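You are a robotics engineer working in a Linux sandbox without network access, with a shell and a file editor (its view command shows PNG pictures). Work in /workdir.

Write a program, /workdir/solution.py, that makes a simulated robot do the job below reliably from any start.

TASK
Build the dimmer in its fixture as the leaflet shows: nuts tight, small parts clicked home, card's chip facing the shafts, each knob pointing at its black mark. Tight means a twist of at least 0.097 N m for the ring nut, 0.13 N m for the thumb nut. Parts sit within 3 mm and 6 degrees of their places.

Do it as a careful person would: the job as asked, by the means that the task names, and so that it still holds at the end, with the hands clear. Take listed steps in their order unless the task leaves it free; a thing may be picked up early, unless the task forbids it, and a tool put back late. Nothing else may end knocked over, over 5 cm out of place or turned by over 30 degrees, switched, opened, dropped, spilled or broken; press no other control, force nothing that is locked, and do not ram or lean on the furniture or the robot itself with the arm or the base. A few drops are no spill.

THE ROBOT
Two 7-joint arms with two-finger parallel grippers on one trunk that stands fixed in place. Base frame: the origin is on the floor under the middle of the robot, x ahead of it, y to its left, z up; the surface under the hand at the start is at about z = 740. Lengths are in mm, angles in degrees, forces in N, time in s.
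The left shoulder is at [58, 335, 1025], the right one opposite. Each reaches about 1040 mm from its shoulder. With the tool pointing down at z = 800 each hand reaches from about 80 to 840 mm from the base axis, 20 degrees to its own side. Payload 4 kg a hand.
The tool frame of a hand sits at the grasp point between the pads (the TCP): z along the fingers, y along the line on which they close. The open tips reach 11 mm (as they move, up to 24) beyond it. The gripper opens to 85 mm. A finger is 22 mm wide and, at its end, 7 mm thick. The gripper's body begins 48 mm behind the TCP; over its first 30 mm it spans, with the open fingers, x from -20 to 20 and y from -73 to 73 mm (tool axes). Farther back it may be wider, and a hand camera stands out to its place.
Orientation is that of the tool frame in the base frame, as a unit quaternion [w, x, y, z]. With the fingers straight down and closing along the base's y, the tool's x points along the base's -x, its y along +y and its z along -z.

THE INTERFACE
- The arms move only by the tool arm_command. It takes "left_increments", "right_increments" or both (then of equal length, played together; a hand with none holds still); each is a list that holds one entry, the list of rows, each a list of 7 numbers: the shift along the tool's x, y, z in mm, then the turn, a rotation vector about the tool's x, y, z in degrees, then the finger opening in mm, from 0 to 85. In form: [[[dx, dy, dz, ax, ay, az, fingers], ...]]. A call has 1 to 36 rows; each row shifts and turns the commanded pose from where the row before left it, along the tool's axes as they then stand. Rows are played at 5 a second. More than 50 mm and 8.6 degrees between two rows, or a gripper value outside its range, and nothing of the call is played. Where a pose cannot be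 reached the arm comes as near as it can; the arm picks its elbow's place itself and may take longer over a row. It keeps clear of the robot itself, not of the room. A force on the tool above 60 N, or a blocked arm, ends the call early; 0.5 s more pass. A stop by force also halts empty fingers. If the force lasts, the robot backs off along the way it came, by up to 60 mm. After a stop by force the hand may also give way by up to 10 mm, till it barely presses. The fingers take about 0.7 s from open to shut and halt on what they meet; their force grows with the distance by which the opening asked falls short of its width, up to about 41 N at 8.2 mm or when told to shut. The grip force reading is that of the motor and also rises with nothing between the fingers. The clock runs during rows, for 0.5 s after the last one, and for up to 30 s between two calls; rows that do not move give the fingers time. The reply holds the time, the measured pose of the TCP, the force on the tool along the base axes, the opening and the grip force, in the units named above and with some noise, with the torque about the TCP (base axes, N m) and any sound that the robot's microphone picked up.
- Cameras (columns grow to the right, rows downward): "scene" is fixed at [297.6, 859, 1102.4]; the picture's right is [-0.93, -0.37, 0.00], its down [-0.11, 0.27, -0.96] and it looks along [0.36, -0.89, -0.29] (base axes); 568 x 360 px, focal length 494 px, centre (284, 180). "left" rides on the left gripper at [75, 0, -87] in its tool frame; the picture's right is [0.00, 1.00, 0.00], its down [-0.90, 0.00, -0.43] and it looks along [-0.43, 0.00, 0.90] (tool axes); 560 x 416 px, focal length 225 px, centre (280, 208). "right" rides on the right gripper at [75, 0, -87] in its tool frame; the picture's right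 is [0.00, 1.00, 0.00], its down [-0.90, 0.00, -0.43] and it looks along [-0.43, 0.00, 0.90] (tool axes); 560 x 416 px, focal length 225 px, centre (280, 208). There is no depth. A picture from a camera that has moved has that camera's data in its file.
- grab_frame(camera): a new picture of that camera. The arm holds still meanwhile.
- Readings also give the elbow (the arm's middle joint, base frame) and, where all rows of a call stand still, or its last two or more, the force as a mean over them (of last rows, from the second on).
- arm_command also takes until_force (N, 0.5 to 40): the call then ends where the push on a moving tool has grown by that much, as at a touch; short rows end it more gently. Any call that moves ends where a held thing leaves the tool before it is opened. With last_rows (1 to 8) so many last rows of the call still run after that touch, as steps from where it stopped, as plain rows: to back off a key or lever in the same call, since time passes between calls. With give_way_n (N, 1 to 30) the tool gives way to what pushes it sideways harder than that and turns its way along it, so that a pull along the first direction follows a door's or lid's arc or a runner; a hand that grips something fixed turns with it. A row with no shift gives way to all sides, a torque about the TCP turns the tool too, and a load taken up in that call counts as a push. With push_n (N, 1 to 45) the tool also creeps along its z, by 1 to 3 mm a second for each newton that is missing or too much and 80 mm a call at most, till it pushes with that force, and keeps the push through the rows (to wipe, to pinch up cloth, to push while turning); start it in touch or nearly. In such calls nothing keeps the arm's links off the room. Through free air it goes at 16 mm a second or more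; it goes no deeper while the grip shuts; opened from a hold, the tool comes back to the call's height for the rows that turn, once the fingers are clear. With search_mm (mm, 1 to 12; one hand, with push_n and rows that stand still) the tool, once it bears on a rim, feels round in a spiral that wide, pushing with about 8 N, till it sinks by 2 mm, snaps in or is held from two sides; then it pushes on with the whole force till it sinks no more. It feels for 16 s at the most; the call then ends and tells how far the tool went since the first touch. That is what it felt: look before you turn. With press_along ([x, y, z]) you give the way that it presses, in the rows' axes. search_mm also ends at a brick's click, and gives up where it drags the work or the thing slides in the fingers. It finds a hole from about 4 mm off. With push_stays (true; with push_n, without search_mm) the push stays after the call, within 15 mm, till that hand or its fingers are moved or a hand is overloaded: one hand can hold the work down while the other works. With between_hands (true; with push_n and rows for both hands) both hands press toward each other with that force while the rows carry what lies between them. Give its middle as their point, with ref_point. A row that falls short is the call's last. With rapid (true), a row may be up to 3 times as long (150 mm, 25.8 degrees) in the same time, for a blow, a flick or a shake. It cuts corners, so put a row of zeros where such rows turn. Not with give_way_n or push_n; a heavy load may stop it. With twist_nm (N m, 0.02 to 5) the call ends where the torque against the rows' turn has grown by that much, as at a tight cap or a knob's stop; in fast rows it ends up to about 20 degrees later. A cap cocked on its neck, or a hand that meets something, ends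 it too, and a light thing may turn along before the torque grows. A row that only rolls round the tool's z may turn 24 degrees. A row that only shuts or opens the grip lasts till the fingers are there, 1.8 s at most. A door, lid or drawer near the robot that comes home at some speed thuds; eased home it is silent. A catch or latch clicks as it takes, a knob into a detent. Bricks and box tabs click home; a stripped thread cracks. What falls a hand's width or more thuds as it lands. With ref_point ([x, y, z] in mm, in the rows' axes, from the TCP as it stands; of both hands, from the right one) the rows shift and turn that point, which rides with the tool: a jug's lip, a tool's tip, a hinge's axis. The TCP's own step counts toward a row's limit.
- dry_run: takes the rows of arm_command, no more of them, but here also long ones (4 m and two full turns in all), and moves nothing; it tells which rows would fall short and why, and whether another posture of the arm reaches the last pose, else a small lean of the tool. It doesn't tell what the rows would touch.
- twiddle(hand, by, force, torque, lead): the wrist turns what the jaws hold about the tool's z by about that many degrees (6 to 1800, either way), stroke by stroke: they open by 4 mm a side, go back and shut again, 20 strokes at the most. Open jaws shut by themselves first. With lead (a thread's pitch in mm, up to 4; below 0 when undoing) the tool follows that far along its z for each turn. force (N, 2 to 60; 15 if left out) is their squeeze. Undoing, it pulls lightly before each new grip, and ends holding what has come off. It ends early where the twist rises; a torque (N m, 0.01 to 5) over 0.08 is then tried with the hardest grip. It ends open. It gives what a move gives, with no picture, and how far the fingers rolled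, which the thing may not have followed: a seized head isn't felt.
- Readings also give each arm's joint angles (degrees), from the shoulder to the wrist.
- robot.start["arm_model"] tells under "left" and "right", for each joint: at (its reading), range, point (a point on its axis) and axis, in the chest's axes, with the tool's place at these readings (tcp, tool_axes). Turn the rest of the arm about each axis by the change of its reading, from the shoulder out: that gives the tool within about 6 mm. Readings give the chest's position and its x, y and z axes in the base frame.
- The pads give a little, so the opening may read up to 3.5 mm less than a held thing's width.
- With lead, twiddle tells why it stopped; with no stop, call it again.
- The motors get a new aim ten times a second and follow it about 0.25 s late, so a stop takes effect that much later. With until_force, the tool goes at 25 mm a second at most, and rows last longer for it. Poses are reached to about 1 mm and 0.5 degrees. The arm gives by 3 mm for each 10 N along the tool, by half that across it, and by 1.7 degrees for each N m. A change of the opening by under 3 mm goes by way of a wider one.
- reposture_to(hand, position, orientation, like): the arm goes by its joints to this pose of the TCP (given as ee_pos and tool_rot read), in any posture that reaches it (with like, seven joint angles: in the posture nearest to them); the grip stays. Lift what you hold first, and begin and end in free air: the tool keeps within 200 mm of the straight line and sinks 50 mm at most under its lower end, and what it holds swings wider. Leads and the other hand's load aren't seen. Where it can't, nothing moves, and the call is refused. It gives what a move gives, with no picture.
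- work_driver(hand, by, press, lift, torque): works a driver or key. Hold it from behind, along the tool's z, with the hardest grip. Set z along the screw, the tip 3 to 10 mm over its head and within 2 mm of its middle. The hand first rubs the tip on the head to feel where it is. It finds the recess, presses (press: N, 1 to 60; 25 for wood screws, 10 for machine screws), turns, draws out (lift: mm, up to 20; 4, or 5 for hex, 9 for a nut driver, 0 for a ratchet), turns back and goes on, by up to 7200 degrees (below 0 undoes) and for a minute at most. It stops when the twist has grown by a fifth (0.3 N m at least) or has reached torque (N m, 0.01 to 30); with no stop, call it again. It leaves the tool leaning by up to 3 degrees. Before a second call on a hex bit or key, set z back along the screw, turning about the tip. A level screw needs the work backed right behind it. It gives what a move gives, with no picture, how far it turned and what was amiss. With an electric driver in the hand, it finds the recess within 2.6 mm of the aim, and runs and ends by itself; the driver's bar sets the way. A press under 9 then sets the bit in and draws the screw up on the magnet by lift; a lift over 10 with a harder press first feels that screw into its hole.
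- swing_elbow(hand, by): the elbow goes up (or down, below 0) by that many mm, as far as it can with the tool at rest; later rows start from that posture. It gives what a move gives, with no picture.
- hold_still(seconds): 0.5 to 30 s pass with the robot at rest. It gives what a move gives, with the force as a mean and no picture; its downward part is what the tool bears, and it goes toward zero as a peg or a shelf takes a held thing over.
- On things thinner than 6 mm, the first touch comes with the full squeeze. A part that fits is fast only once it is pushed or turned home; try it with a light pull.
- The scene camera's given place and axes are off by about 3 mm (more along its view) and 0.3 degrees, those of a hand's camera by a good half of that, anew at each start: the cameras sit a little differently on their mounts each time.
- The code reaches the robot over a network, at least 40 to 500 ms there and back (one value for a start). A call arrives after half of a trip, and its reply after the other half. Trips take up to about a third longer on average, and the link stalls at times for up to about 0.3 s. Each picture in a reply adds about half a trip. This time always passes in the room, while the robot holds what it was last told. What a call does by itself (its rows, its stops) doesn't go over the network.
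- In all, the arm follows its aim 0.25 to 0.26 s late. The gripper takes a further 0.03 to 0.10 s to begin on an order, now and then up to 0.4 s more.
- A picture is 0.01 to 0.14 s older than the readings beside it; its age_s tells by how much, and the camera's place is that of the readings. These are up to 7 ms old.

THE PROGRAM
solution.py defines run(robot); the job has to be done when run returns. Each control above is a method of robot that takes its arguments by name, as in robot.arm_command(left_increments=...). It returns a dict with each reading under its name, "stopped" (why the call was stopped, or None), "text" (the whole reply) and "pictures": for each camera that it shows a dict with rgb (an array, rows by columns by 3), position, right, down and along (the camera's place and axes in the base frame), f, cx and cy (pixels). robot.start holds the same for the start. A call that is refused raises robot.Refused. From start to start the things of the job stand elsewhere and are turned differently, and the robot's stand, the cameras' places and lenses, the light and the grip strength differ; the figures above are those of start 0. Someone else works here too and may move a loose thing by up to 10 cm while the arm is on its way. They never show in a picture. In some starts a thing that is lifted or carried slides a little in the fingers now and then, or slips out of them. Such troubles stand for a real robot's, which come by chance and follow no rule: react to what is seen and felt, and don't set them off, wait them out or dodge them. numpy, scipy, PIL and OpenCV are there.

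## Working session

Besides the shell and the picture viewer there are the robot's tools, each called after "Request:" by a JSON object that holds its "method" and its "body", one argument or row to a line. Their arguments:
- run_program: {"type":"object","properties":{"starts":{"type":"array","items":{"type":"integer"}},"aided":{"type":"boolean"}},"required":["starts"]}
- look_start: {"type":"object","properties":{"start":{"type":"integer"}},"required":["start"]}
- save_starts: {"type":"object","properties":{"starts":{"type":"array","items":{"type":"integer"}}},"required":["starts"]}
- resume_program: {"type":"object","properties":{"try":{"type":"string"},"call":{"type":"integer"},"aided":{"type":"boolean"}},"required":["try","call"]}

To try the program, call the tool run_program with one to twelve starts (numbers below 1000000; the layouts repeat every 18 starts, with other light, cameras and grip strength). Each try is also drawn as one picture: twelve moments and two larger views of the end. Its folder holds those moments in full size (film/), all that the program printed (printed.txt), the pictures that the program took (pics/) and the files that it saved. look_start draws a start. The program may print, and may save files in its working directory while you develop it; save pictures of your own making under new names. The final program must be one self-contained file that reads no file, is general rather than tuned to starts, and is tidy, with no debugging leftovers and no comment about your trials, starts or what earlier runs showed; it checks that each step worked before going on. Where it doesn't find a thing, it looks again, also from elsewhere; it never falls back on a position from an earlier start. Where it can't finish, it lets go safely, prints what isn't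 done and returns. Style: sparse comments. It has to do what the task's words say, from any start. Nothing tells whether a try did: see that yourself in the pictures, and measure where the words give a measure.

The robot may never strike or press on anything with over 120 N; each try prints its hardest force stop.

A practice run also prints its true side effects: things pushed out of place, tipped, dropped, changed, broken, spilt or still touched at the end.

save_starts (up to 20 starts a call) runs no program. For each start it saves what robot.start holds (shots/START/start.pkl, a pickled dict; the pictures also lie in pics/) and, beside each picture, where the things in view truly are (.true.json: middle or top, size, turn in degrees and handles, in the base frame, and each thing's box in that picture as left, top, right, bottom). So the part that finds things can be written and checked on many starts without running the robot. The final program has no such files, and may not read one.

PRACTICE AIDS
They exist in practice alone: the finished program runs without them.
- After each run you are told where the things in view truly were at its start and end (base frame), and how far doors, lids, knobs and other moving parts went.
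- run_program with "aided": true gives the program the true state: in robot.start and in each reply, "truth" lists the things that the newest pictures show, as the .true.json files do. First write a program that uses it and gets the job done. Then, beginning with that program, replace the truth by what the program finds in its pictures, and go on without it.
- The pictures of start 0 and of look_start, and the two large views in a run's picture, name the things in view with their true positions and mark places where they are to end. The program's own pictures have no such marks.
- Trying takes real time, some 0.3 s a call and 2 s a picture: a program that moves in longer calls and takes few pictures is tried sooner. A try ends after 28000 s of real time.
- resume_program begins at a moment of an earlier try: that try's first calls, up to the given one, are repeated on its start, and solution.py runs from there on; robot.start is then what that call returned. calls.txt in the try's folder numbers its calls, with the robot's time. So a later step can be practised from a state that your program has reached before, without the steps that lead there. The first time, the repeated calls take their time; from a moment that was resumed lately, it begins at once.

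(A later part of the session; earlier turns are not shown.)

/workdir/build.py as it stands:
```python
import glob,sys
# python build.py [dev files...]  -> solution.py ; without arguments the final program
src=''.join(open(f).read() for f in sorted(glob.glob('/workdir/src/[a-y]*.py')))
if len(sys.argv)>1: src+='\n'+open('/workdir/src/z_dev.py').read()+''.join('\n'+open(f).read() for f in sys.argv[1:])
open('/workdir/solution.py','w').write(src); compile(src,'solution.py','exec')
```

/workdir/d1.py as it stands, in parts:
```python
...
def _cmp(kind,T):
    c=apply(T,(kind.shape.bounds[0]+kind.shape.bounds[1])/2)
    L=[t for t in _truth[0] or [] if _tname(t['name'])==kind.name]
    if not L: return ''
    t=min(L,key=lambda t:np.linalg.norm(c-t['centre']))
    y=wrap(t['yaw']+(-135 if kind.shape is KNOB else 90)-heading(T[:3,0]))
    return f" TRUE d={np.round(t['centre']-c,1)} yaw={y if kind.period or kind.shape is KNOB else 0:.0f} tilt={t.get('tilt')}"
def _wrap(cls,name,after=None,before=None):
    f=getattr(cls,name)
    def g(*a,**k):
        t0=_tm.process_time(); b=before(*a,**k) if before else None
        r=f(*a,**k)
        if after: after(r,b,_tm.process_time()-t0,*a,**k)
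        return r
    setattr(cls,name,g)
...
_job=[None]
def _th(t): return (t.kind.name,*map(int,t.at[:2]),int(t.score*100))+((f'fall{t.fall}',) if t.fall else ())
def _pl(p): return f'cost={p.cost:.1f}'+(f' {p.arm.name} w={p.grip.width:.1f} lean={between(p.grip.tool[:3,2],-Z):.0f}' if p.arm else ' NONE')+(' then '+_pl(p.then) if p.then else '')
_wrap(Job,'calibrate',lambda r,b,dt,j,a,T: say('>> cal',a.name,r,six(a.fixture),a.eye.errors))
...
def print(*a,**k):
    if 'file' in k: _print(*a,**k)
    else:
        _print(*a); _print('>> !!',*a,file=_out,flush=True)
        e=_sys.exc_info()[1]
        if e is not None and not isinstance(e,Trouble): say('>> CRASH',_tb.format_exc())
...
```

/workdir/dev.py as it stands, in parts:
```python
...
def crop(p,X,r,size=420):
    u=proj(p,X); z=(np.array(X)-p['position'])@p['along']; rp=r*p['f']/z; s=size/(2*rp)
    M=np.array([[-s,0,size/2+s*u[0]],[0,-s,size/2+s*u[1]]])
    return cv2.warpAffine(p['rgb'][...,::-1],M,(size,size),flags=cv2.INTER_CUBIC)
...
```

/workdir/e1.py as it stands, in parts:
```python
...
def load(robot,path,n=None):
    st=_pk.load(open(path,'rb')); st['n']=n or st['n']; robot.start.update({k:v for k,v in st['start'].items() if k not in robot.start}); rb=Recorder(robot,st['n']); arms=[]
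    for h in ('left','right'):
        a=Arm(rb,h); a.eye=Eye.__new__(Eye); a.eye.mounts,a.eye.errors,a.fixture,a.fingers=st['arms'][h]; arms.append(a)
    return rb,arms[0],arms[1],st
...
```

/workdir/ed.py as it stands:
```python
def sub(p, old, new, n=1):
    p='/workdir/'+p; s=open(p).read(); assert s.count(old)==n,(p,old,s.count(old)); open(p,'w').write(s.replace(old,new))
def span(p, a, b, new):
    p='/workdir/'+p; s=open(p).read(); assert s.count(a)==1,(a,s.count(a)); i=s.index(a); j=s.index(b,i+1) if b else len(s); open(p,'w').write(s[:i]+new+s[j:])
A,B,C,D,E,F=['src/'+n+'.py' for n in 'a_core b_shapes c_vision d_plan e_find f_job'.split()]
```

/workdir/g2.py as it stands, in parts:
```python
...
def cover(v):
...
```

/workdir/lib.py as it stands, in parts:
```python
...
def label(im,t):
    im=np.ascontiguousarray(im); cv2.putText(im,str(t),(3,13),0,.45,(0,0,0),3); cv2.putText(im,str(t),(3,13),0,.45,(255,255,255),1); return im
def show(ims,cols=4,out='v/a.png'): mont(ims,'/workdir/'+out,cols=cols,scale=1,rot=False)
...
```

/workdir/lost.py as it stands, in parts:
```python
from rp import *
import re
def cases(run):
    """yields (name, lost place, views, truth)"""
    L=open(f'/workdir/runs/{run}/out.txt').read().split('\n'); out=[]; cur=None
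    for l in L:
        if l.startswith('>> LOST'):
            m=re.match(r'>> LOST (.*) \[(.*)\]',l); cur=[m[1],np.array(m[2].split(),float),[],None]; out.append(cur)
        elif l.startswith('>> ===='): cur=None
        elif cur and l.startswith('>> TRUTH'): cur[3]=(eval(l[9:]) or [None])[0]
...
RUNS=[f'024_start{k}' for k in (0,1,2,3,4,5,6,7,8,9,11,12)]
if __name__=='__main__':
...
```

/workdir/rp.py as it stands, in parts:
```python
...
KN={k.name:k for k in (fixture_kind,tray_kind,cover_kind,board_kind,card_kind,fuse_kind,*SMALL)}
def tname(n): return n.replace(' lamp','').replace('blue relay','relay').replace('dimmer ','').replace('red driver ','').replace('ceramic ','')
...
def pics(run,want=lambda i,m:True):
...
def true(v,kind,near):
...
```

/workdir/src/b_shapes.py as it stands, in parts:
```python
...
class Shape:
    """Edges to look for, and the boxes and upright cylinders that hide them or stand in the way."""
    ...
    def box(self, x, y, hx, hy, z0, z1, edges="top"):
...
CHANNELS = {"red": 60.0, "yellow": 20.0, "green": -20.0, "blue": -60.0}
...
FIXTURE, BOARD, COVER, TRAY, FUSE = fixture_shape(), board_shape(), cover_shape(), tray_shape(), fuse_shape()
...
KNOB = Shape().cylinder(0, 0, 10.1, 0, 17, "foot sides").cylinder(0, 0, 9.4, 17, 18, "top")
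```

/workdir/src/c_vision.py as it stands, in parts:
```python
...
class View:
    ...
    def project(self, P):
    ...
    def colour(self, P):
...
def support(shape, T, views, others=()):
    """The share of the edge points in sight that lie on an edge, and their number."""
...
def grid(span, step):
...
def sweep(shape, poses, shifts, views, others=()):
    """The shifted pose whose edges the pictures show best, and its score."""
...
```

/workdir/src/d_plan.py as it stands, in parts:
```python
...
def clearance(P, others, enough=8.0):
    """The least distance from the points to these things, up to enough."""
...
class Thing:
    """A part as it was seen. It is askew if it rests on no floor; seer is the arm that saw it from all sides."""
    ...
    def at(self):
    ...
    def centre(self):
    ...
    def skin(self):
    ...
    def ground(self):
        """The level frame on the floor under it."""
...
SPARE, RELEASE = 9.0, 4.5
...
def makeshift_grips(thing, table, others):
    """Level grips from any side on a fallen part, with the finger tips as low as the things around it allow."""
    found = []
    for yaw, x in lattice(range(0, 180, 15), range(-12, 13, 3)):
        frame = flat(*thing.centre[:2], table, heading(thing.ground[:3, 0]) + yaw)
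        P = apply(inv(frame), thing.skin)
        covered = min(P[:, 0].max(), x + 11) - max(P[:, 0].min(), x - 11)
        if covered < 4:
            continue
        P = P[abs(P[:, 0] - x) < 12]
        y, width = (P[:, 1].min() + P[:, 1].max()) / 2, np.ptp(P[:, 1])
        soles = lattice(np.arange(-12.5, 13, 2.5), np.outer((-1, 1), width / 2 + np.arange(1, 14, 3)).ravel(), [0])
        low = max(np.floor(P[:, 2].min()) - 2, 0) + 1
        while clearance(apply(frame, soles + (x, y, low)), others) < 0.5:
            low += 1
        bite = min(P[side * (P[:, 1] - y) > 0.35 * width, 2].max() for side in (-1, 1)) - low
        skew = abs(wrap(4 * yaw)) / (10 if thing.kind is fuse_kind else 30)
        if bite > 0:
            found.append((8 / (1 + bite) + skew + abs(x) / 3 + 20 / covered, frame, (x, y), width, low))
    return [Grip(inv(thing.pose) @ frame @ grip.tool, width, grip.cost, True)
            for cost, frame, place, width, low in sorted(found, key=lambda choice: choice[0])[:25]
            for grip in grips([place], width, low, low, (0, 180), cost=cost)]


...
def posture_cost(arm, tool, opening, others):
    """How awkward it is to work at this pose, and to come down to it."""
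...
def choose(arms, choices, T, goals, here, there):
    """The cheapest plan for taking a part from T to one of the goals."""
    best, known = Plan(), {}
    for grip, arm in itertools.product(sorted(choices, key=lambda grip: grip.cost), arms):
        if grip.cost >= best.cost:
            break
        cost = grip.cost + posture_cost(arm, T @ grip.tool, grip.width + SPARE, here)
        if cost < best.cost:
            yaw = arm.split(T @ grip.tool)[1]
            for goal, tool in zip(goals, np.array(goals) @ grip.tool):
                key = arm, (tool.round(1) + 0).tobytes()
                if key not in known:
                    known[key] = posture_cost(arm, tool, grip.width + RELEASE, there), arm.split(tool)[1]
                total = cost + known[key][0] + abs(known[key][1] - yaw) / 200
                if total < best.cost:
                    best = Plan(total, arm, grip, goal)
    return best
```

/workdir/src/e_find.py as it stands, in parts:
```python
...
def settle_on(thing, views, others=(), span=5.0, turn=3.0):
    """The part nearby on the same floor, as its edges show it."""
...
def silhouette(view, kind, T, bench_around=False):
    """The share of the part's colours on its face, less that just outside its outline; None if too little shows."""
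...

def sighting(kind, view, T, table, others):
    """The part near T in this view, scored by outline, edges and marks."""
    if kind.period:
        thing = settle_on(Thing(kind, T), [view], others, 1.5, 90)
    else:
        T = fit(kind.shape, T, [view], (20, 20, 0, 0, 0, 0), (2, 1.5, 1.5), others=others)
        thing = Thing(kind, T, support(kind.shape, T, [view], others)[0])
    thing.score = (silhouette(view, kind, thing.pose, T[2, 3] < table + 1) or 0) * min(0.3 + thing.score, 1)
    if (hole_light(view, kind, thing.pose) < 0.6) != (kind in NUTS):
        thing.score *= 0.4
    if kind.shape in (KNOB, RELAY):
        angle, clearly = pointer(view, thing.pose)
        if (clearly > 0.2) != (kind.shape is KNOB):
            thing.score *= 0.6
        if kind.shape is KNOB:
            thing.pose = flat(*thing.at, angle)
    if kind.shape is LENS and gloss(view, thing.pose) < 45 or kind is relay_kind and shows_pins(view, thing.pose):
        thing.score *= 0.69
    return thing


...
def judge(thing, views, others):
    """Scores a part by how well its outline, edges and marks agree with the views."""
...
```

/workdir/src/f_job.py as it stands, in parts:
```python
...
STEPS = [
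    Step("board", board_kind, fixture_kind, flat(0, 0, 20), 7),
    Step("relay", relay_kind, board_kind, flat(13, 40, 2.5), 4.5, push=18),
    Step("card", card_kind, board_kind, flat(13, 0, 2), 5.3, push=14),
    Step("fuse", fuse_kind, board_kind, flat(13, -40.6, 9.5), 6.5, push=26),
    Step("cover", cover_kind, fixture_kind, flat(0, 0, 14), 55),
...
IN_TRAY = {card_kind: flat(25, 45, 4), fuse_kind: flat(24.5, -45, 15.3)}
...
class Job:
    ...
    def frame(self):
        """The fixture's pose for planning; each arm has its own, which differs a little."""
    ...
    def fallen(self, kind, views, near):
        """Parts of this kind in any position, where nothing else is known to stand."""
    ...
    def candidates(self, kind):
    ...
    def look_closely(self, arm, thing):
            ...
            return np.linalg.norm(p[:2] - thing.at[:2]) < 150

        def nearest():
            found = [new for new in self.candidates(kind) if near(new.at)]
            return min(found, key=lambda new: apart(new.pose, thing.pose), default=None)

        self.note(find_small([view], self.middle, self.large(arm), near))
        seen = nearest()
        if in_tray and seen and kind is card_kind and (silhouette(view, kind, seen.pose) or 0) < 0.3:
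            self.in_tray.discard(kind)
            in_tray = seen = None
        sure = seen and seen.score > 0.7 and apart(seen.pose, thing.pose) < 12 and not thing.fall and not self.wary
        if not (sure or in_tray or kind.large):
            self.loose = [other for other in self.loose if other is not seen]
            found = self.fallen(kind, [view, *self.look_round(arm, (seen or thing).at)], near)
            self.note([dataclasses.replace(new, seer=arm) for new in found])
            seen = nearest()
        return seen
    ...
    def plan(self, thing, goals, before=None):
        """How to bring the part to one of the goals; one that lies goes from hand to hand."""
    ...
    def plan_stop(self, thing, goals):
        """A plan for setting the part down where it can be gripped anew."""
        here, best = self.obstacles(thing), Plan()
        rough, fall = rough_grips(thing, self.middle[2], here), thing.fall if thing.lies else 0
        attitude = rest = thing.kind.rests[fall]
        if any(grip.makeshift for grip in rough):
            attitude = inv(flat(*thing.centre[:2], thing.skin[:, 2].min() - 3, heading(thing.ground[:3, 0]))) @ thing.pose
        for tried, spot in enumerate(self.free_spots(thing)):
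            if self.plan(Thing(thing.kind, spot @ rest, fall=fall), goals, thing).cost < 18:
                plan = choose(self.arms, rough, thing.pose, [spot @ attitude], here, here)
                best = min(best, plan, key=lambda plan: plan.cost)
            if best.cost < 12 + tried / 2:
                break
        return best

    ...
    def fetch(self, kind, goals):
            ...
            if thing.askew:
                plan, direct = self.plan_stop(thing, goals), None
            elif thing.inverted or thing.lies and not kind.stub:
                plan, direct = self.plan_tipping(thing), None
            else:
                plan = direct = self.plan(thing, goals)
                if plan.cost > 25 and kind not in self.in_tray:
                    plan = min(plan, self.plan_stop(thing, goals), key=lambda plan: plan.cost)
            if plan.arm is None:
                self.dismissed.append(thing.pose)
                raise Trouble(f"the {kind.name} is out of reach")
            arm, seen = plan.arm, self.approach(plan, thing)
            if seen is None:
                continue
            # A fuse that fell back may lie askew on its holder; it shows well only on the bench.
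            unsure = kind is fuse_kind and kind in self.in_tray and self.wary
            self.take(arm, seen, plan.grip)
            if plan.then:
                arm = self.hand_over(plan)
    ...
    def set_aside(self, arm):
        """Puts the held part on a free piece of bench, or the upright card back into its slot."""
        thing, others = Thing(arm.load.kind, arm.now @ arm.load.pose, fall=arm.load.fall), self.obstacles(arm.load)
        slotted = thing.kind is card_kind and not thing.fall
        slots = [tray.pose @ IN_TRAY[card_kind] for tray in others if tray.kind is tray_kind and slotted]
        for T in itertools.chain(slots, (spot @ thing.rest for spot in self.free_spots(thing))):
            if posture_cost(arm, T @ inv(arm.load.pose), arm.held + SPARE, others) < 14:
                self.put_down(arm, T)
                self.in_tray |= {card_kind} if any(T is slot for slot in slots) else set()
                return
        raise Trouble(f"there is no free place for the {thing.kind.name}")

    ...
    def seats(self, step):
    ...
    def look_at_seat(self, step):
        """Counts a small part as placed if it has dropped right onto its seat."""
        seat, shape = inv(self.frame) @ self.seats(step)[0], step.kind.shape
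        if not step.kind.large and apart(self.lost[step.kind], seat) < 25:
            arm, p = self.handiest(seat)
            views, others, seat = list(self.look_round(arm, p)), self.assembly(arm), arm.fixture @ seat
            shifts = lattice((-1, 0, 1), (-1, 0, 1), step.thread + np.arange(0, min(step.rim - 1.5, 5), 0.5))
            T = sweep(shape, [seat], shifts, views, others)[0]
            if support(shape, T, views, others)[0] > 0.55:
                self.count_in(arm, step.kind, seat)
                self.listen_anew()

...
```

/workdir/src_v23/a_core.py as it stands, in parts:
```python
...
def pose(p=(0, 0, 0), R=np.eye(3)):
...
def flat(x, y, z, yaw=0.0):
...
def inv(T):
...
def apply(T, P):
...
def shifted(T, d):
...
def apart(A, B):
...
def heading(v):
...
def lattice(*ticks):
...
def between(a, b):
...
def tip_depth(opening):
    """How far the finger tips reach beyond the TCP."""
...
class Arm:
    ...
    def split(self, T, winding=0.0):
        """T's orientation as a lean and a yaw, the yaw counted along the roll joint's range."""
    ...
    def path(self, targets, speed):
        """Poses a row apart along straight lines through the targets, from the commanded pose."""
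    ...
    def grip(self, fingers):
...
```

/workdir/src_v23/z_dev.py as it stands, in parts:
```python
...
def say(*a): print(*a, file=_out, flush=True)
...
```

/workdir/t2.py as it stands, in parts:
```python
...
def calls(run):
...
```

```bash
cd /workdir && cat > t75.py <<'E'
from lost import *
import types,os
ims=[]
cache=pickle.load(open('c75.pkl','rb')) if os.path.exists('c75.pkl') else {}
for run in RUNS:
    start=next(calls(run))[2]
    S=list(pics(run,lambda i,m:8<=i<12))
    for name,p,V,t in cases(run):
        if len(sys.argv)>1 and name not in sys.argv[1:]: continue
        k=KN[name]; c=np.array(t['centre']); v=V[0]
        j=Job(types.SimpleNamespace(start=start))
        for s in S:
            for a in j.arms:
                if a.name==s.meta['arm']: a.fixture=s.F
        j.middle=v.F[:3,3]; j.views=V[3:7] if name=='fuse' else S; j.built=[Thing(KN[n],T) for n,T in v.meta['built'] if T[2,3]>-50]; j.loose=[x for x in v.loose if x.kind is not k]; j.in_tray={fuse_kind} if name=='card' else set()
        if (run,name) not in cache:
            x=j.fallen(k,V[-3:],lambda q:np.linalg.norm(q-c)<60)[0]; cache[run,name]=(x.pose,x.score,x.fall,x.askew); pickle.dump(cache,open('c75.pkl','wb'))
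        x=Thing(k,*cache[run,name]); j.loose.append(x)
        goals=j.seats(next(s for s in STEPS if s.kind is k))
        t0=time.time(); d=j.plan(x,goals); t1=time.time(); pl=j.plan_stop(x,goals)
        s=f'{run[9:]:3}{name:6} askew={x.askew} direct {d.cost:.1f} ({t1-t0:.0f}s) stop {pl.cost:.1f} ({time.time()-t1:.0f}s)'
        if not x.askew and d.cost<=max(25,pl.cost): pl=d
        if pl.arm:
            tool=x.pose@pl.grip.tool; tip=apply(tool,Z*tip_depth(pl.grip.width))
            s+=f' {pl.arm.name} w={pl.grip.width:.1f} gc={pl.grip.cost:.1f} lean {between(tool[:3,2],-Z):.0f} tip {(tip-x.centre).round(1)} goal {(pl.goal[:3,3]-j.middle).round()}'
            o=pl.grip.width+SPARE; sh=Shape(1.0)
            for sg in(-1,1): sh.frame(0,sg*(o/2+3.5),11,3.5,tip_depth(o))
            sh.box(0,0,.1,.1,-50,-49,'')
            for w in V[-2:]: ims.append(label(crop(w,w.project(c),42,250,[(sh,tool)]),f'{run[9:]} {pl.cost:.0f}'))
        print(s)
show(ims,6)
E
python t75.py 2>&1 | sed -e 's/  */ /g'
```

```text
0 relay askew=False direct 2.2 (0s) stop 0.9 (0s) right w=19.0 gc=0.0 lean 0 tip [0. 0. 1.5] goal [12. 40. 22.]
0 fuse askew=True direct 60.0 (0s) stop 4.3 (1s) right w=4.6 gc=3.8 lean 0 tip [ 0.1 6. -4.7] goal [-120. -20. 10.]
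1 card askew=True direct 17.7 (0s) stop 12.1 (2s) right w=25.2 gc=10.8 lean 5 tip [-0.2 0. 3.4] goal [-111. -80. 10.]
1 fuse askew=False direct 60.0 (0s) stop 60.0 (9s)
2 fuse askew=True direct 60.0 (0s) stop 8.6 (1s) right w=4.4 gc=7.9 lean 10 tip [ -0.6 -14.2 0.6] goal [-120. 0. 7.]
3 fuse askew=False direct 60.0 (0s) stop 18.1 (2s) right w=16.6 gc=15.7 lean 5 tip [ 0. -0. -0.2] goal [-120. -100. 5.]
4 card askew=False direct 55.1 (0s) stop 6.8 (1s) right w=24.0 gc=4.4 lean 0 tip [ 0.1 3. -0.8] goal [-127. 73. 6.]
4 fuse askew=True direct 60.0 (0s) stop 6.6 (1s) right w=4.4 gc=5.0 lean 0 tip [ 0.5 9. -4.8] goal [-120. 80. 10.]
5 fuse askew=False direct 60.0 (0s) stop 60.0 (9s)
6 card askew=True direct 52.5 (0s) stop 11.6 (1s) right w=28.7 gc=10.9 lean 0 tip [ -0.2 -12. -3.2] goal [-129. -80. 11.]
6 fuse askew=True direct 13.2 (0s) stop 9.2 (2s) right w=32.2 gc=7.8 lean 5 tip [ 3. -0.1 -3. ] goal [-120. -80. 6.]
7 card askew=False direct 60.0 (0s) stop 9.3 (1s) right w=24.0 gc=5.5 lean 5 tip [-0. -3. 0.4] goal [-129. -0. 6.]
7 fuse askew=False direct 60.0 (0s) stop 7.0 (1s) right w=4.4 gc=5.9 lean 0 tip [ 8.1 3.9 -1.2] goal [-120. 0. 5.]
8 fuse askew=True direct 53.7 (0s) stop 8.1 (1s) right w=4.4 gc=6.2 lean 15 tip [-1.5 -5.6 2.8] goal [-100. 20. 6.]
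9 fuse askew=True direct 60.0 (0s) stop 5.3 (1s) right w=4.4 gc=3.9 lean 0 tip [ 0.6 6. -3.7] goal [-120. -40. 9.]
11 fuse askew=True direct 60.0 (0s) stop 2.8 (1s) right w=4.5 gc=1.6 lean 0 tip [ 0. -0. -5.4] goal [-120. 0. 9.]
12 card askew=True direct 18.0 (0s) stop 4.3 (1s) right w=18.7 gc=3.0 lean 0 tip [ 0.3 -0. -3.8] goal [-129. -0. 4.]
12 fuse askew=False direct 60.0 (0s) stop 60.0 (17s)
```

View /workdir/v/a.png

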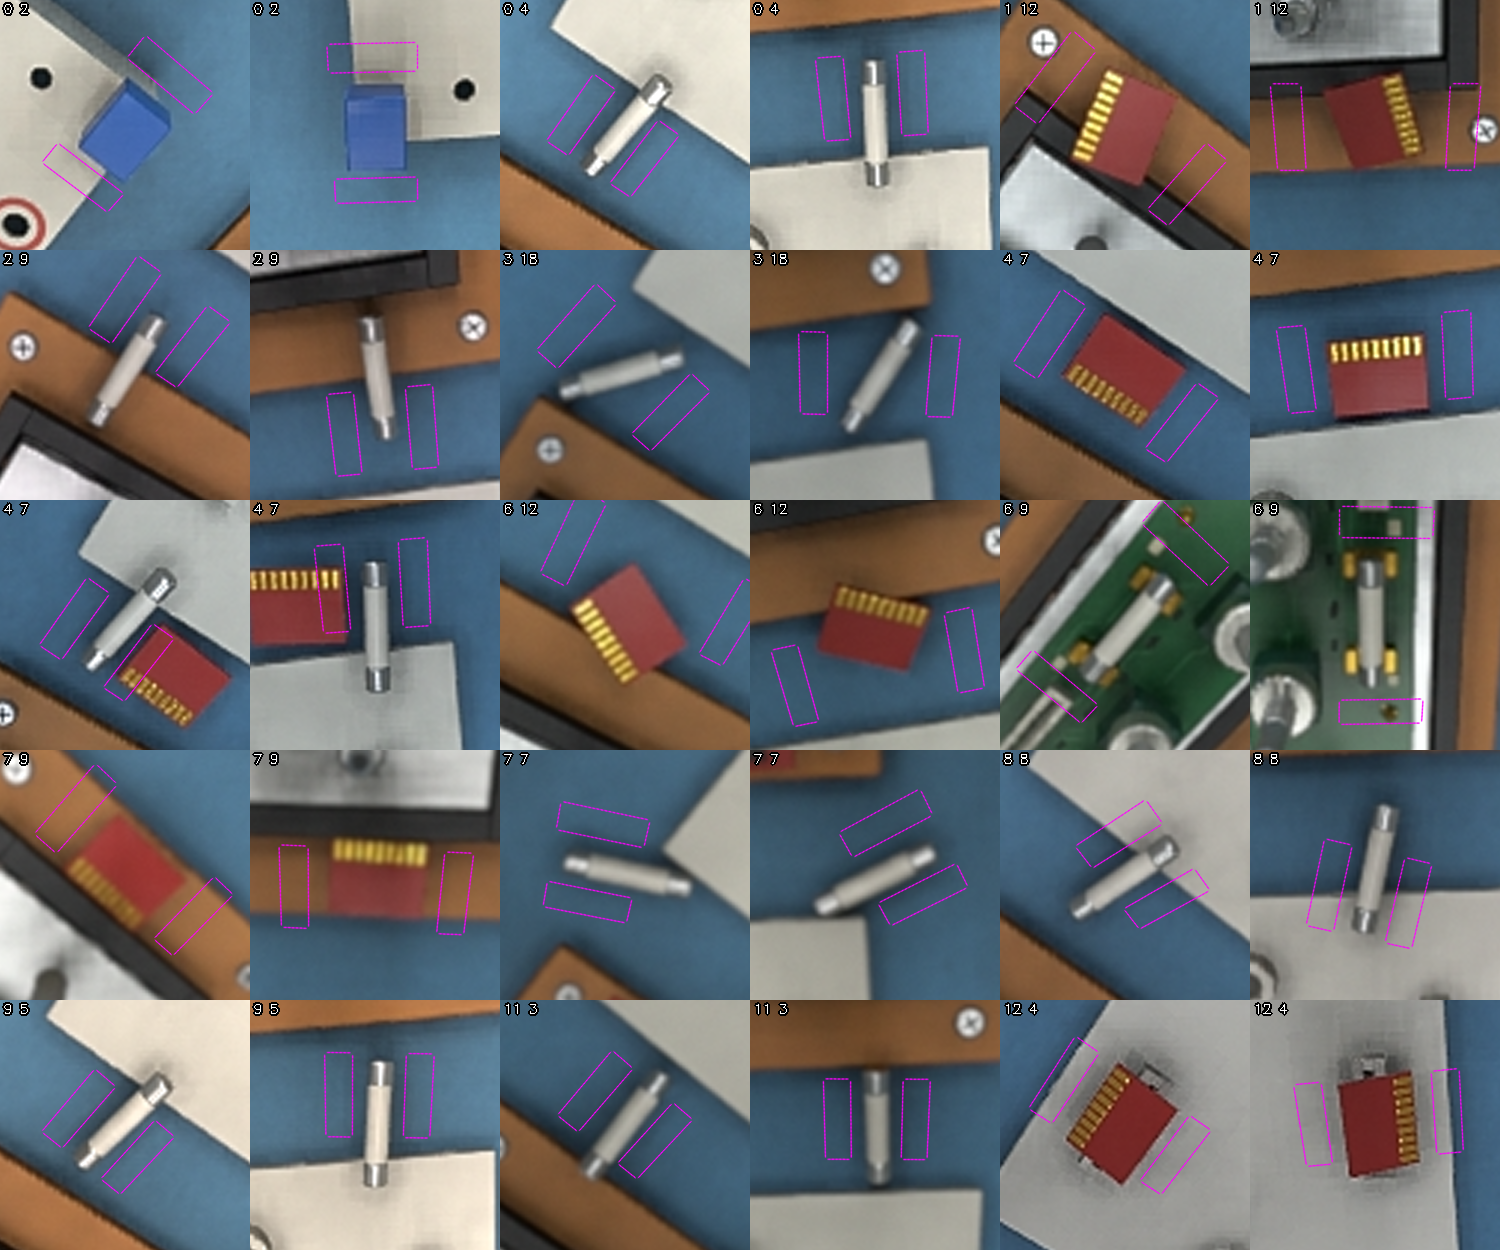

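```bash
cd /workdir && cat > e73.py <<'E'
from ed import *
sub(D,'''        cost = grip.cost + posture_cost(arm, T @ grip.tool, grip.width + SPARE, here)
''','''        cost = grip.cost + posture_cost(arm, shifted(T @ grip.tool, Z * 4 * grip.makeshift), grip.width + SPARE, here)
''')
sub(F,'''            attitude = inv(flat(*thing.centre[:2], thing.skin[:, 2].min() - 3, heading(thing.ground[:3, 0]))) @ thing.pose
''','''            under = flat(*thing.centre[:2], thing.skin[:, 2].min() - 3, heading(thing.ground[:3, 0]))
            attitude = inv(under) @ thing.pose
''')
E
python e73.py; python t75.py 2>&1 | sed -e 's/  */ /g'
```

```text
0 relay askew=False direct 2.2 (0s) stop 0.9 (0s) right w=19.0 gc=0.0 lean 0 tip [0. 0. 1.5] goal [12. 40. 22.]
0 fuse askew=True direct 60.0 (0s) stop 2.0 (1s) right w=4.6 gc=2.0 lean 0 tip [ 0. -0. -0.7] goal [-120. -20. 10.]
1 card askew=True direct 17.7 (0s) stop 9.9 (1s) right w=23.5 gc=7.7 lean 0 tip [ 0.3 -9. -3.6] goal [-129. -80. 10.]
1 fuse askew=False direct 60.0 (0s) stop 60.0 (9s)
2 fuse askew=True direct 60.0 (0s) stop 2.5 (1s) right w=4.4 gc=2.4 lean 0 tip [ 0. 0. -1.3] goal [-120. 0. 7.]
3 fuse askew=False direct 60.0 (0s) stop 18.0 (2s) right w=16.6 gc=15.7 lean 5 tip [ 0. -0. -0.2] goal [-120. -100. 5.]
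4 card askew=False direct 55.1 (0s) stop 6.5 (1s) right w=24.0 gc=4.4 lean 0 tip [ 0.1 3. -0.8] goal [-127. 73. 6.]
4 fuse askew=True direct 60.0 (0s) stop 3.1 (1s) right w=4.4 gc=2.0 lean 0 tip [-0. 0. -0.8] goal [-120. 80. 10.]
5 fuse askew=False direct 60.0 (0s) stop 60.0 (9s)
6 card askew=True direct 52.5 (0s) stop 8.9 (1s) right w=24.0 gc=7.0 lean 0 tip [ 0.1 -0.1 2.8] goal [-129. -80. 11.]
6 fuse askew=True direct 13.2 (0s) stop 4.5 (2s) right w=4.4 gc=2.9 lean 0 tip [-0. 0. -0.] goal [-120. -80. 6.]
7 card askew=False direct 60.0 (0s) stop 6.7 (1s) right w=24.0 gc=5.8 lean 0 tip [-0.1 -6. -0.6] goal [-129. -0. 6.]
7 fuse askew=False direct 60.0 (0s) stop 6.9 (1s) right w=4.4 gc=5.9 lean 0 tip [ 8.1 3.9 -1.2] goal [-120. 0. 5.]
8 fuse askew=True direct 53.7 (0s) stop 3.5 (1s) right w=4.4 gc=3.2 lean 0 tip [ 0. 0. -0.] goal [-100. 20. 6.]
9 fuse askew=True direct 60.0 (0s) stop 2.6 (1s) right w=4.5 gc=2.2 lean 0 tip [0. 0. 0.3] goal [-120. -40. 9.]
11 fuse askew=True direct 60.0 (0s) stop 2.8 (1s) right w=4.5 gc=1.6 lean 0 tip [ 0. -0. -5.4] goal [-120. 0. 9.]
12 card askew=True direct 18.0 (0s) stop 4.1 (1s) right w=18.7 gc=3.0 lean 0 tip [ 0.3 -0. -3.8] goal [-129. -0. 4.]
12 fuse askew=False direct 60.0 (0s) stop 60.0 (16s)
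```

```bash
cd /workdir && cat > e74.py <<'E'
from ed import *
sub(D,'''P[side * (P[:, 1] - y) > 0.35 * width, 2].max() for side in (-1, 1)) - low
''','''P[side * (P[:, 1] - y) > width / 2 - 1, 2].max() for side in (-1, 1)) - low - rounding
''')
sub(D,'''as low as the things around it allow."""
    found = []
''','''as low as the things around it allow."""
    found, rounding = [], 0 if thing.kind in (card_kind, relay_kind) else 1.5
''')
sub(D,'8 / (1 + bite) + skew','10 / (0.5 + bite) + skew')
sub(D,'(10 if thing.kind is fuse_kind else 30)','(20 if thing.kind is fuse_kind else 40)')
E
python e74.py; sed -i 's/^        t0=time.time(); d=j.plan/        if run.endswith("start1") and name=="fuse":\n            G=rough_grips(x,j.middle[2],j.obstacles(x)); print(len(G),[(o.kind.name,o.at.round()) for o in j.obstacles(x) if clearance(x.skin,[o],30)<30], [round(clearance(x.skin,[o],30),1) for o in j.obstacles(x)])\n&/' t75.py; python t75.py 2>&1 | sed -e 's/  */ /g' -e 's/np.float64//g'
```

```text
0 relay askew=False direct 2.2 (0s) stop 0.9 (0s) right w=19.0 gc=0.0 lean 0 tip [0. 0. 1.5] goal [12. 40. 22.]
0 fuse askew=True direct 60.0 (0s) stop 2.7 (1s) right w=4.6 gc=2.7 lean 0 tip [ 0. -0. -0.7] goal [-120. -20. 10.]
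1 card askew=True direct 17.7 (0s) stop 9.9 (1s) right w=23.5 gc=7.8 lean 0 tip [ 0.3 -9. -3.6] goal [-129. -80. 10.]
0 [('fixture', array([639., -10., 740.])), ('cover', array([785., -99., 740.])), ('tray', array([ 640., -279., 740.]))] [(6.7), 30, (8.9), 30, 30, 30, 30, 30, 30, 30, 30, 30, 30, 30, 30, 30, 30, 30, (-0.0)]
1 fuse askew=False direct 60.0 (0s) stop 60.0 (9s)
2 fuse askew=True direct 60.0 (0s) stop 4.0 (1s) right w=4.4 gc=3.9 lean 0 tip [ 0. 0. -1.3] goal [-120. 0. 7.]
3 fuse askew=False direct 60.0 (0s) stop 14.5 (1s) right w=16.6 gc=12.1 lean 5 tip [ 0. -0. -0.2] goal [-120. -100. 5.]
4 card askew=False direct 55.1 (0s) stop 7.5 (1s) right w=24.0 gc=5.4 lean 0 tip [ 0.1 3. -0.8] goal [-127. 73. 6.]
4 fuse askew=True direct 60.0 (0s) stop 3.8 (1s) right w=4.4 gc=2.7 lean 0 tip [-0. 0. -0.8] goal [-120. 80. 10.]
5 fuse askew=False direct 60.0 (0s) stop 60.0 (8s)
6 card askew=True direct 52.5 (0s) stop 11.5 (1s) right w=28.7 gc=10.8 lean 0 tip [ -0.2 -12. -3.2] goal [-129. -80. 11.]
6 fuse askew=True direct 13.2 (0s) stop 7.6 (2s) right w=4.4 gc=6.0 lean 0 tip [-0. 0. -0.] goal [-120. -80. 6.]
7 card askew=False direct 60.0 (0s) stop 7.8 (1s) right w=24.0 gc=6.9 lean 0 tip [-0.1 -6. -0.6] goal [-129. -0. 6.]
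7 fuse askew=False direct 60.0 (0s) stop 9.2 (1s) right w=4.4 gc=8.3 lean 0 tip [ 8.1 3.9 -1.2] goal [-120. 0. 5.]
8 fuse askew=True direct 53.7 (0s) stop 7.7 (1s) right w=4.4 gc=7.4 lean 0 tip [ 0. 0. -0.] goal [-100. 20. 6.]
9 fuse askew=True direct 60.0 (0s) stop 3.7 (1s) right w=4.5 gc=3.3 lean 0 tip [0. 0. 0.3] goal [-120. -40. 9.]
11 fuse askew=True direct 60.0 (0s) stop 3.1 (1s) right w=4.5 gc=1.9 lean 0 tip [ 0. -0. -5.4] goal [-120. 0. 9.]
12 card askew=True direct 18.0 (0s) stop 4.9 (1s) right w=24.0 gc=3.2 lean 0 tip [0. 0. 0.2] goal [-129. -0. 4.]
12 fuse askew=False direct 60.0 (0s) stop 60.0 (18s)
```

```bash
cd /workdir && ls -la runs/0{18,19,20,21,22,23}_start*/calls.pkl 2>/dev/null | awk '{print $9}' | cut -d/ -f2 | tr '\n' ' '; cat > t76.py <<'E'
from rp import *
R={0:[],1:[]}
for f in sorted(glob.glob('runs/0[12]*_start*/calls.pkl')):
    run=f.split('/')[1]
    if int(run[:3])<19: continue
    for v in pics(run,lambda i,m:m['fixture'] is not None and any(k[0]=='tray' for k in m['loose']) and np.linalg.norm(apply(m['fixture'],[24.5,-315,15])-m['now'][:3,3])<125 and not m['load']):
        tr=settle_on([t for t in v.loose if t.kind is tray_kind][0],[v]); T=tr.pose@IN_TRAY[fuse_kind]
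        t=true(v,fuse_kind,T[:3,3]); there=t is not None and np.linalg.norm(T[:3,3]-t['centre'])<8
        s,n=support(FUSE,T,[v]); U=sweep(FUSE,[T],grid(1.5,.5),[v])[0]
        if n>40: R[int(there)].append((np.linalg.norm((T[:3,3]-v.tool[:3,3])[:2]),s,support(FUSE,U,[v])[0],silhouette(v,fuse_kind,T) or 0,silhouette(v,fuse_kind,U) or 0))
for k,a in R.items():
    a=np.array(a)
    for m in (a[:,0]<30,a[:,0]>=30):
        if m.any(): print(k,m.sum(),np.percentile(a[m],[0,10,50,90,100],axis=0).T.round(2).tolist())
E
python t76.py
```

```text
018_start1 018_start3 018_start5 018_start7 019_start13 019_start2 019_start7 020_start1 020_start10 020_start16 020_start2 020_start3 020_start4 020_start6 020_start7 020_start8 021_start11 021_start12 021_start13 021_start14 021_start16 021_start17 021_start3 021_start4 021_start5 021_start7 022_start1 022_start10 022_start13 022_start15 022_start17 022_start2 022_start3 022_start6 022_start7 022_start8 022_start9 0 4 [[8.19, 10.51, 20.45, 25.73, 26.04], [0.23, 0.23, 0.29, 0.35, 0.35], [0.37, 0.38, 0.43, 0.47, 0.47], [-0.03, -0.0, 0.08, 0.11, 0.12], [-0.12, -0.08, 0.04, 0.08, 0.08]]
0 10 [[33.88, 34.01, 44.76, 95.95, 102.28], [0.22, 0.24, 0.3, 0.34, 0.4], [0.31, 0.32, 0.38, 0.46, 0.47], [-0.08, 0.0, 0.11, 0.15, 0.21], [0.05, 0.07, 0.11, 0.22, 0.31]]
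1 36 [[0.37, 0.73, 1.61, 2.45, 5.35], [0.45, 0.53, 0.62, 0.74, 0.78], [0.32, 0.45, 0.59, 0.71, 0.78], [0.14, 0.27, 0.45, 0.58, 0.63], [0.14, 0.31, 0.45, 0.62, 0.72]]
1 15 [[64.16, 73.26, 88.71, 90.28, 90.82], [0.53, 0.56, 0.6, 0.64, 0.74], [0.55, 0.56, 0.62, 0.65, 0.66], [0.0, 0.0, 0.0, 0.52, 0.55], [0.0, 0.0, 0.0, 0.5, 0.54]]
```

```bash
cd /workdir && cat > e75.py <<'E'
from ed import *
sub(F,'''        if in_tray and seen and kind is card_kind and (silhouette(view, kind, seen.pose) or 0) < 0.3:
''','''        if in_tray and seen and (kind is card_kind or kind in self.lost) and not in_holder(view, seen):
''')
sub(E,'''def sighting(kind''','''def in_holder(view, thing):
    """Whether the card or the fuse is in its place on the tray; there the fuse shows more by edges than by colour."""
    share = silhouette(view, thing.kind, thing.pose) or 0
    return share + support(*thing, [view])[0] > 0.53 if thing.kind is fuse_kind else share > 0.3


def sighting(kind''')
sub(F,'''            if posture_cost(arm, T @ inv(arm.load.pose), arm.held + SPARE, others) < 14:''','''            if posture_cost(arm, shifted(T, Z * 8) @ inv(arm.load.pose), arm.held + SPARE, others) < 14:''')
sub(F,'''            if plan.arm is None:
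                self.dismissed.append(thing.pose)
''','''            for cover in self.candidates(cover_kind) if plan.arm is None and not kind.large else ():
                if 0 < clearance(thing.centre[None], [cover], 30) < 30 and thing.at[2] < cover.at[2] + 25:
                    thing, plan = cover, self.plan_stop(cover, self.seats(STEPS[4]))
            if plan.arm is None:
                self.dismissed.append(thing.pose)
''')
E
python e75.py; cat > t77.py <<'E'
from rp import *
import collections
R=collections.defaultdict(list)
for run in ['021_start11','021_start12','021_start5','022_start1','022_start10','018_start1','018_start3','018_start5','018_start7','020_start3','024_start6','024_start12']:
    for v in pics(run,lambda i,m:m['fixture'] is not None and not m['load'] and len(m['built'])>1):
        for s in STEPS:
            base=[t for t in v.built if t.kind is s.base]
            if s.kind.large or not base: continue
            cov=any(t.kind is cover_kind for t in v.built)
            if cov!=(STEPS.index(s)>4): continue
            seat=base[0].pose@s.seat
            if apart(seat,v.tool)>55: continue
            c=Thing(s.kind,seat).centre
            here=[t for t in v.truth if np.linalg.norm(np.array(t['centre'][:2])-c[:2])<4 and t['size'][0]<40]
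            there=[t for t in here if tname(t['name'])==s.kind.name]
            b=[t for t in v.built if apart(t.pose,seat)<3 and not t.kind.large]
            if s.kind is ring_kind and any(t.kind.shape is KNOB for t in b): continue
            if not there and any(t.kind is s.kind for t in b): continue
            if s.thread and there and there[0]['centre'][2]-c[2]<3: continue
            others=[t for t in v.built if not (t in b and t.kind is s.kind) and t.at[2]>700]
            shifts=lattice((-1,0,1),(-1,0,1),s.thread+np.arange(0,min(s.rim-1.5,5),.5))
            T=sweep(s.kind.shape,[seat],shifts,[v],others)[0]; sup,n=support(s.kind.shape,T,[v],others)
            if n>15: R[s.kind.name.split()[-1] if not s.thread else s.kind.name,bool(there)].append((sup,silhouette(v,s.kind,T) or 0))
for k,a in sorted(R.items()): print(k,len(a),np.percentile(a,[0,10,50,90,100],axis=0).T.round(2).tolist())
E
python t77.py
```

```text
('card', False) 15 [[0.25, 0.28, 0.47, 0.57, 0.66], [0.0, 0.0, 0.0, 0.0, 0.0]]
('card', True) 24 [[0.13, 0.19, 0.5, 0.69, 0.81], [0.0, 0.16, 0.84, 0.88, 0.89]]
('fuse', False) 15 [[0.05, 0.14, 0.34, 0.58, 0.62], [-0.09, -0.04, 0.0, 0.03, 0.06]]
('fuse', True) 21 [[0.08, 0.11, 0.7, 0.75, 0.78], [-0.11, -0.07, 0.89, 0.94, 0.96]]
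('knob', False) 116 [[0.14, 0.21, 0.3, 0.39, 0.47], [-0.37, -0.24, -0.05, 0.0, 0.03]]
('knob', True) 159 [[0.48, 0.6, 0.68, 0.74, 0.77], [0.0, 0.7, 0.8, 0.9, 0.93]]
('lens', False) 23 [[0.27, 0.42, 0.49, 0.54, 0.55], [-0.65, -0.59, -0.19, 0.0, 0.11]]
('lens', True) 188 [[0.27, 0.39, 0.56, 0.7, 0.77], [0.0, 0.31, 0.52, 0.72, 0.81]]
('relay', True) 31 [[0.01, 0.08, 0.53, 0.81, 0.83], [0.0, 0.0, 0.96, 1.0, 1.0]]
('ring nut', False) 40 [[0.2, 0.26, 0.36, 0.43, 0.46], [-0.12, -0.01, 0.11, 0.41, 0.46]]
('thumb nut', False) 39 [[0.04, 0.18, 0.22, 0.25, 0.31], [-0.24, -0.24, -0.22, 0.0, 0.0]]
```

```bash
cd /workdir && cat > e76.py <<'E'
from ed import *
sub(F,'''            T = sweep(shape, [seat], shifts, views, others)[0]
            if support(shape, T, views, others)[0] > 0.55:
''','''            seen = judge(Thing(step.kind, sweep(shape, [seat], shifts, views, others)[0]), views, others)
            if support(*seen, views, others)[0] > 0.52 and (seen.score > 0.3 or step.kind is ring_kind):
''')
E
python e76.py; sed -e 's/if s.thread and there and there\[0\].*/if not s.thread: continue/' -e 's/s.thread+np.arange/s.thread*(not there or there[0]["centre"][2]-c[2]>3)+np.arange/' t77.py > t78.py; python t78.py
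```

```text
('ring nut', False) 40 [[0.2, 0.26, 0.36, 0.43, 0.46], [-0.12, -0.01, 0.11, 0.41, 0.46]]
('ring nut', True) 79 [[0.4, 0.51, 0.65, 0.76, 0.81], [0.0, 0.0, 0.11, 0.32, 0.45]]
('thumb nut', False) 39 [[0.04, 0.18, 0.22, 0.25, 0.31], [-0.24, -0.24, -0.22, 0.0, 0.0]]
('thumb nut', True) 11 [[0.59, 0.64, 0.76, 0.82, 0.82], [0.74, 0.77, 0.91, 1.0, 1.0]]
```

```bash
cd /workdir && sed -i 's/others)\[0\] > 0.52 and (seen.score/others)[0] > 0.5 and (seen.score/' src/f_job.py && cat >> d1.py <<'E'
_wrap(Job,'look_at_seat',lambda r,b,dt,j,s: say('>> AT SEAT',s.name,j.placed,_cmp(s.kind,j.seats(s)[0])))
E
python - <<'E'
from ed import *
sub('d1.py',"+((f'fall{t.fall}',) if t.fall else ())","+((f'fall{t.fall}',) if t.fall else ())+(('askew',) if t.askew else ())")
sub('d1.py',"lean={between(p.grip.tool[:3,2],-Z):.0f}' if p.arm","lean={between(p.grip.tool[:3,2],-Z):.0f}'+' MAKESHIFT'*p.grip.makeshift if p.arm")
E
cat > m25.py <<'E'
_N=['cover','nut','lens','knob']
def _c(relay,card,fuse,seed=0): return {'skip':_N,'seed':seed,'slip':{'relay':relay,'card':card,'fuse':fuse}}
def _h(c,side): 
    o=[x for x in CHANNELS if x!=c]
    return {'skip':['relay','card','fuse',side+' thumb']+[x+' channel' for x in o]+[x+' knob' for x in o]+[x+' lens' for x in o[1:]],'slip':{n:'hover' for n in ('left thumb nut','right thumb nut',f'ring nut of the {c} channel',c+' lens',o[0]+' lens',c+' knob')}}
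MODES={0:_c('ramp','ramp','ramp'),1:_c('over','ramp','ramp'),2:_c('ramp','hover','ramp'),3:_c('over','hover','over'),4:_c('hover','ramp','hover'),5:_c('hover','ramp','over'),6:_c('ramp','over','hover'),7:_c('hover','ramp','ramp'),8:_c('over','over','ramp'),9:_h('red','left'),11:_h('yellow','right'),12:_h('blue','left')}
E
python build.py d1.py m25.py
```

```text
(no output)
```

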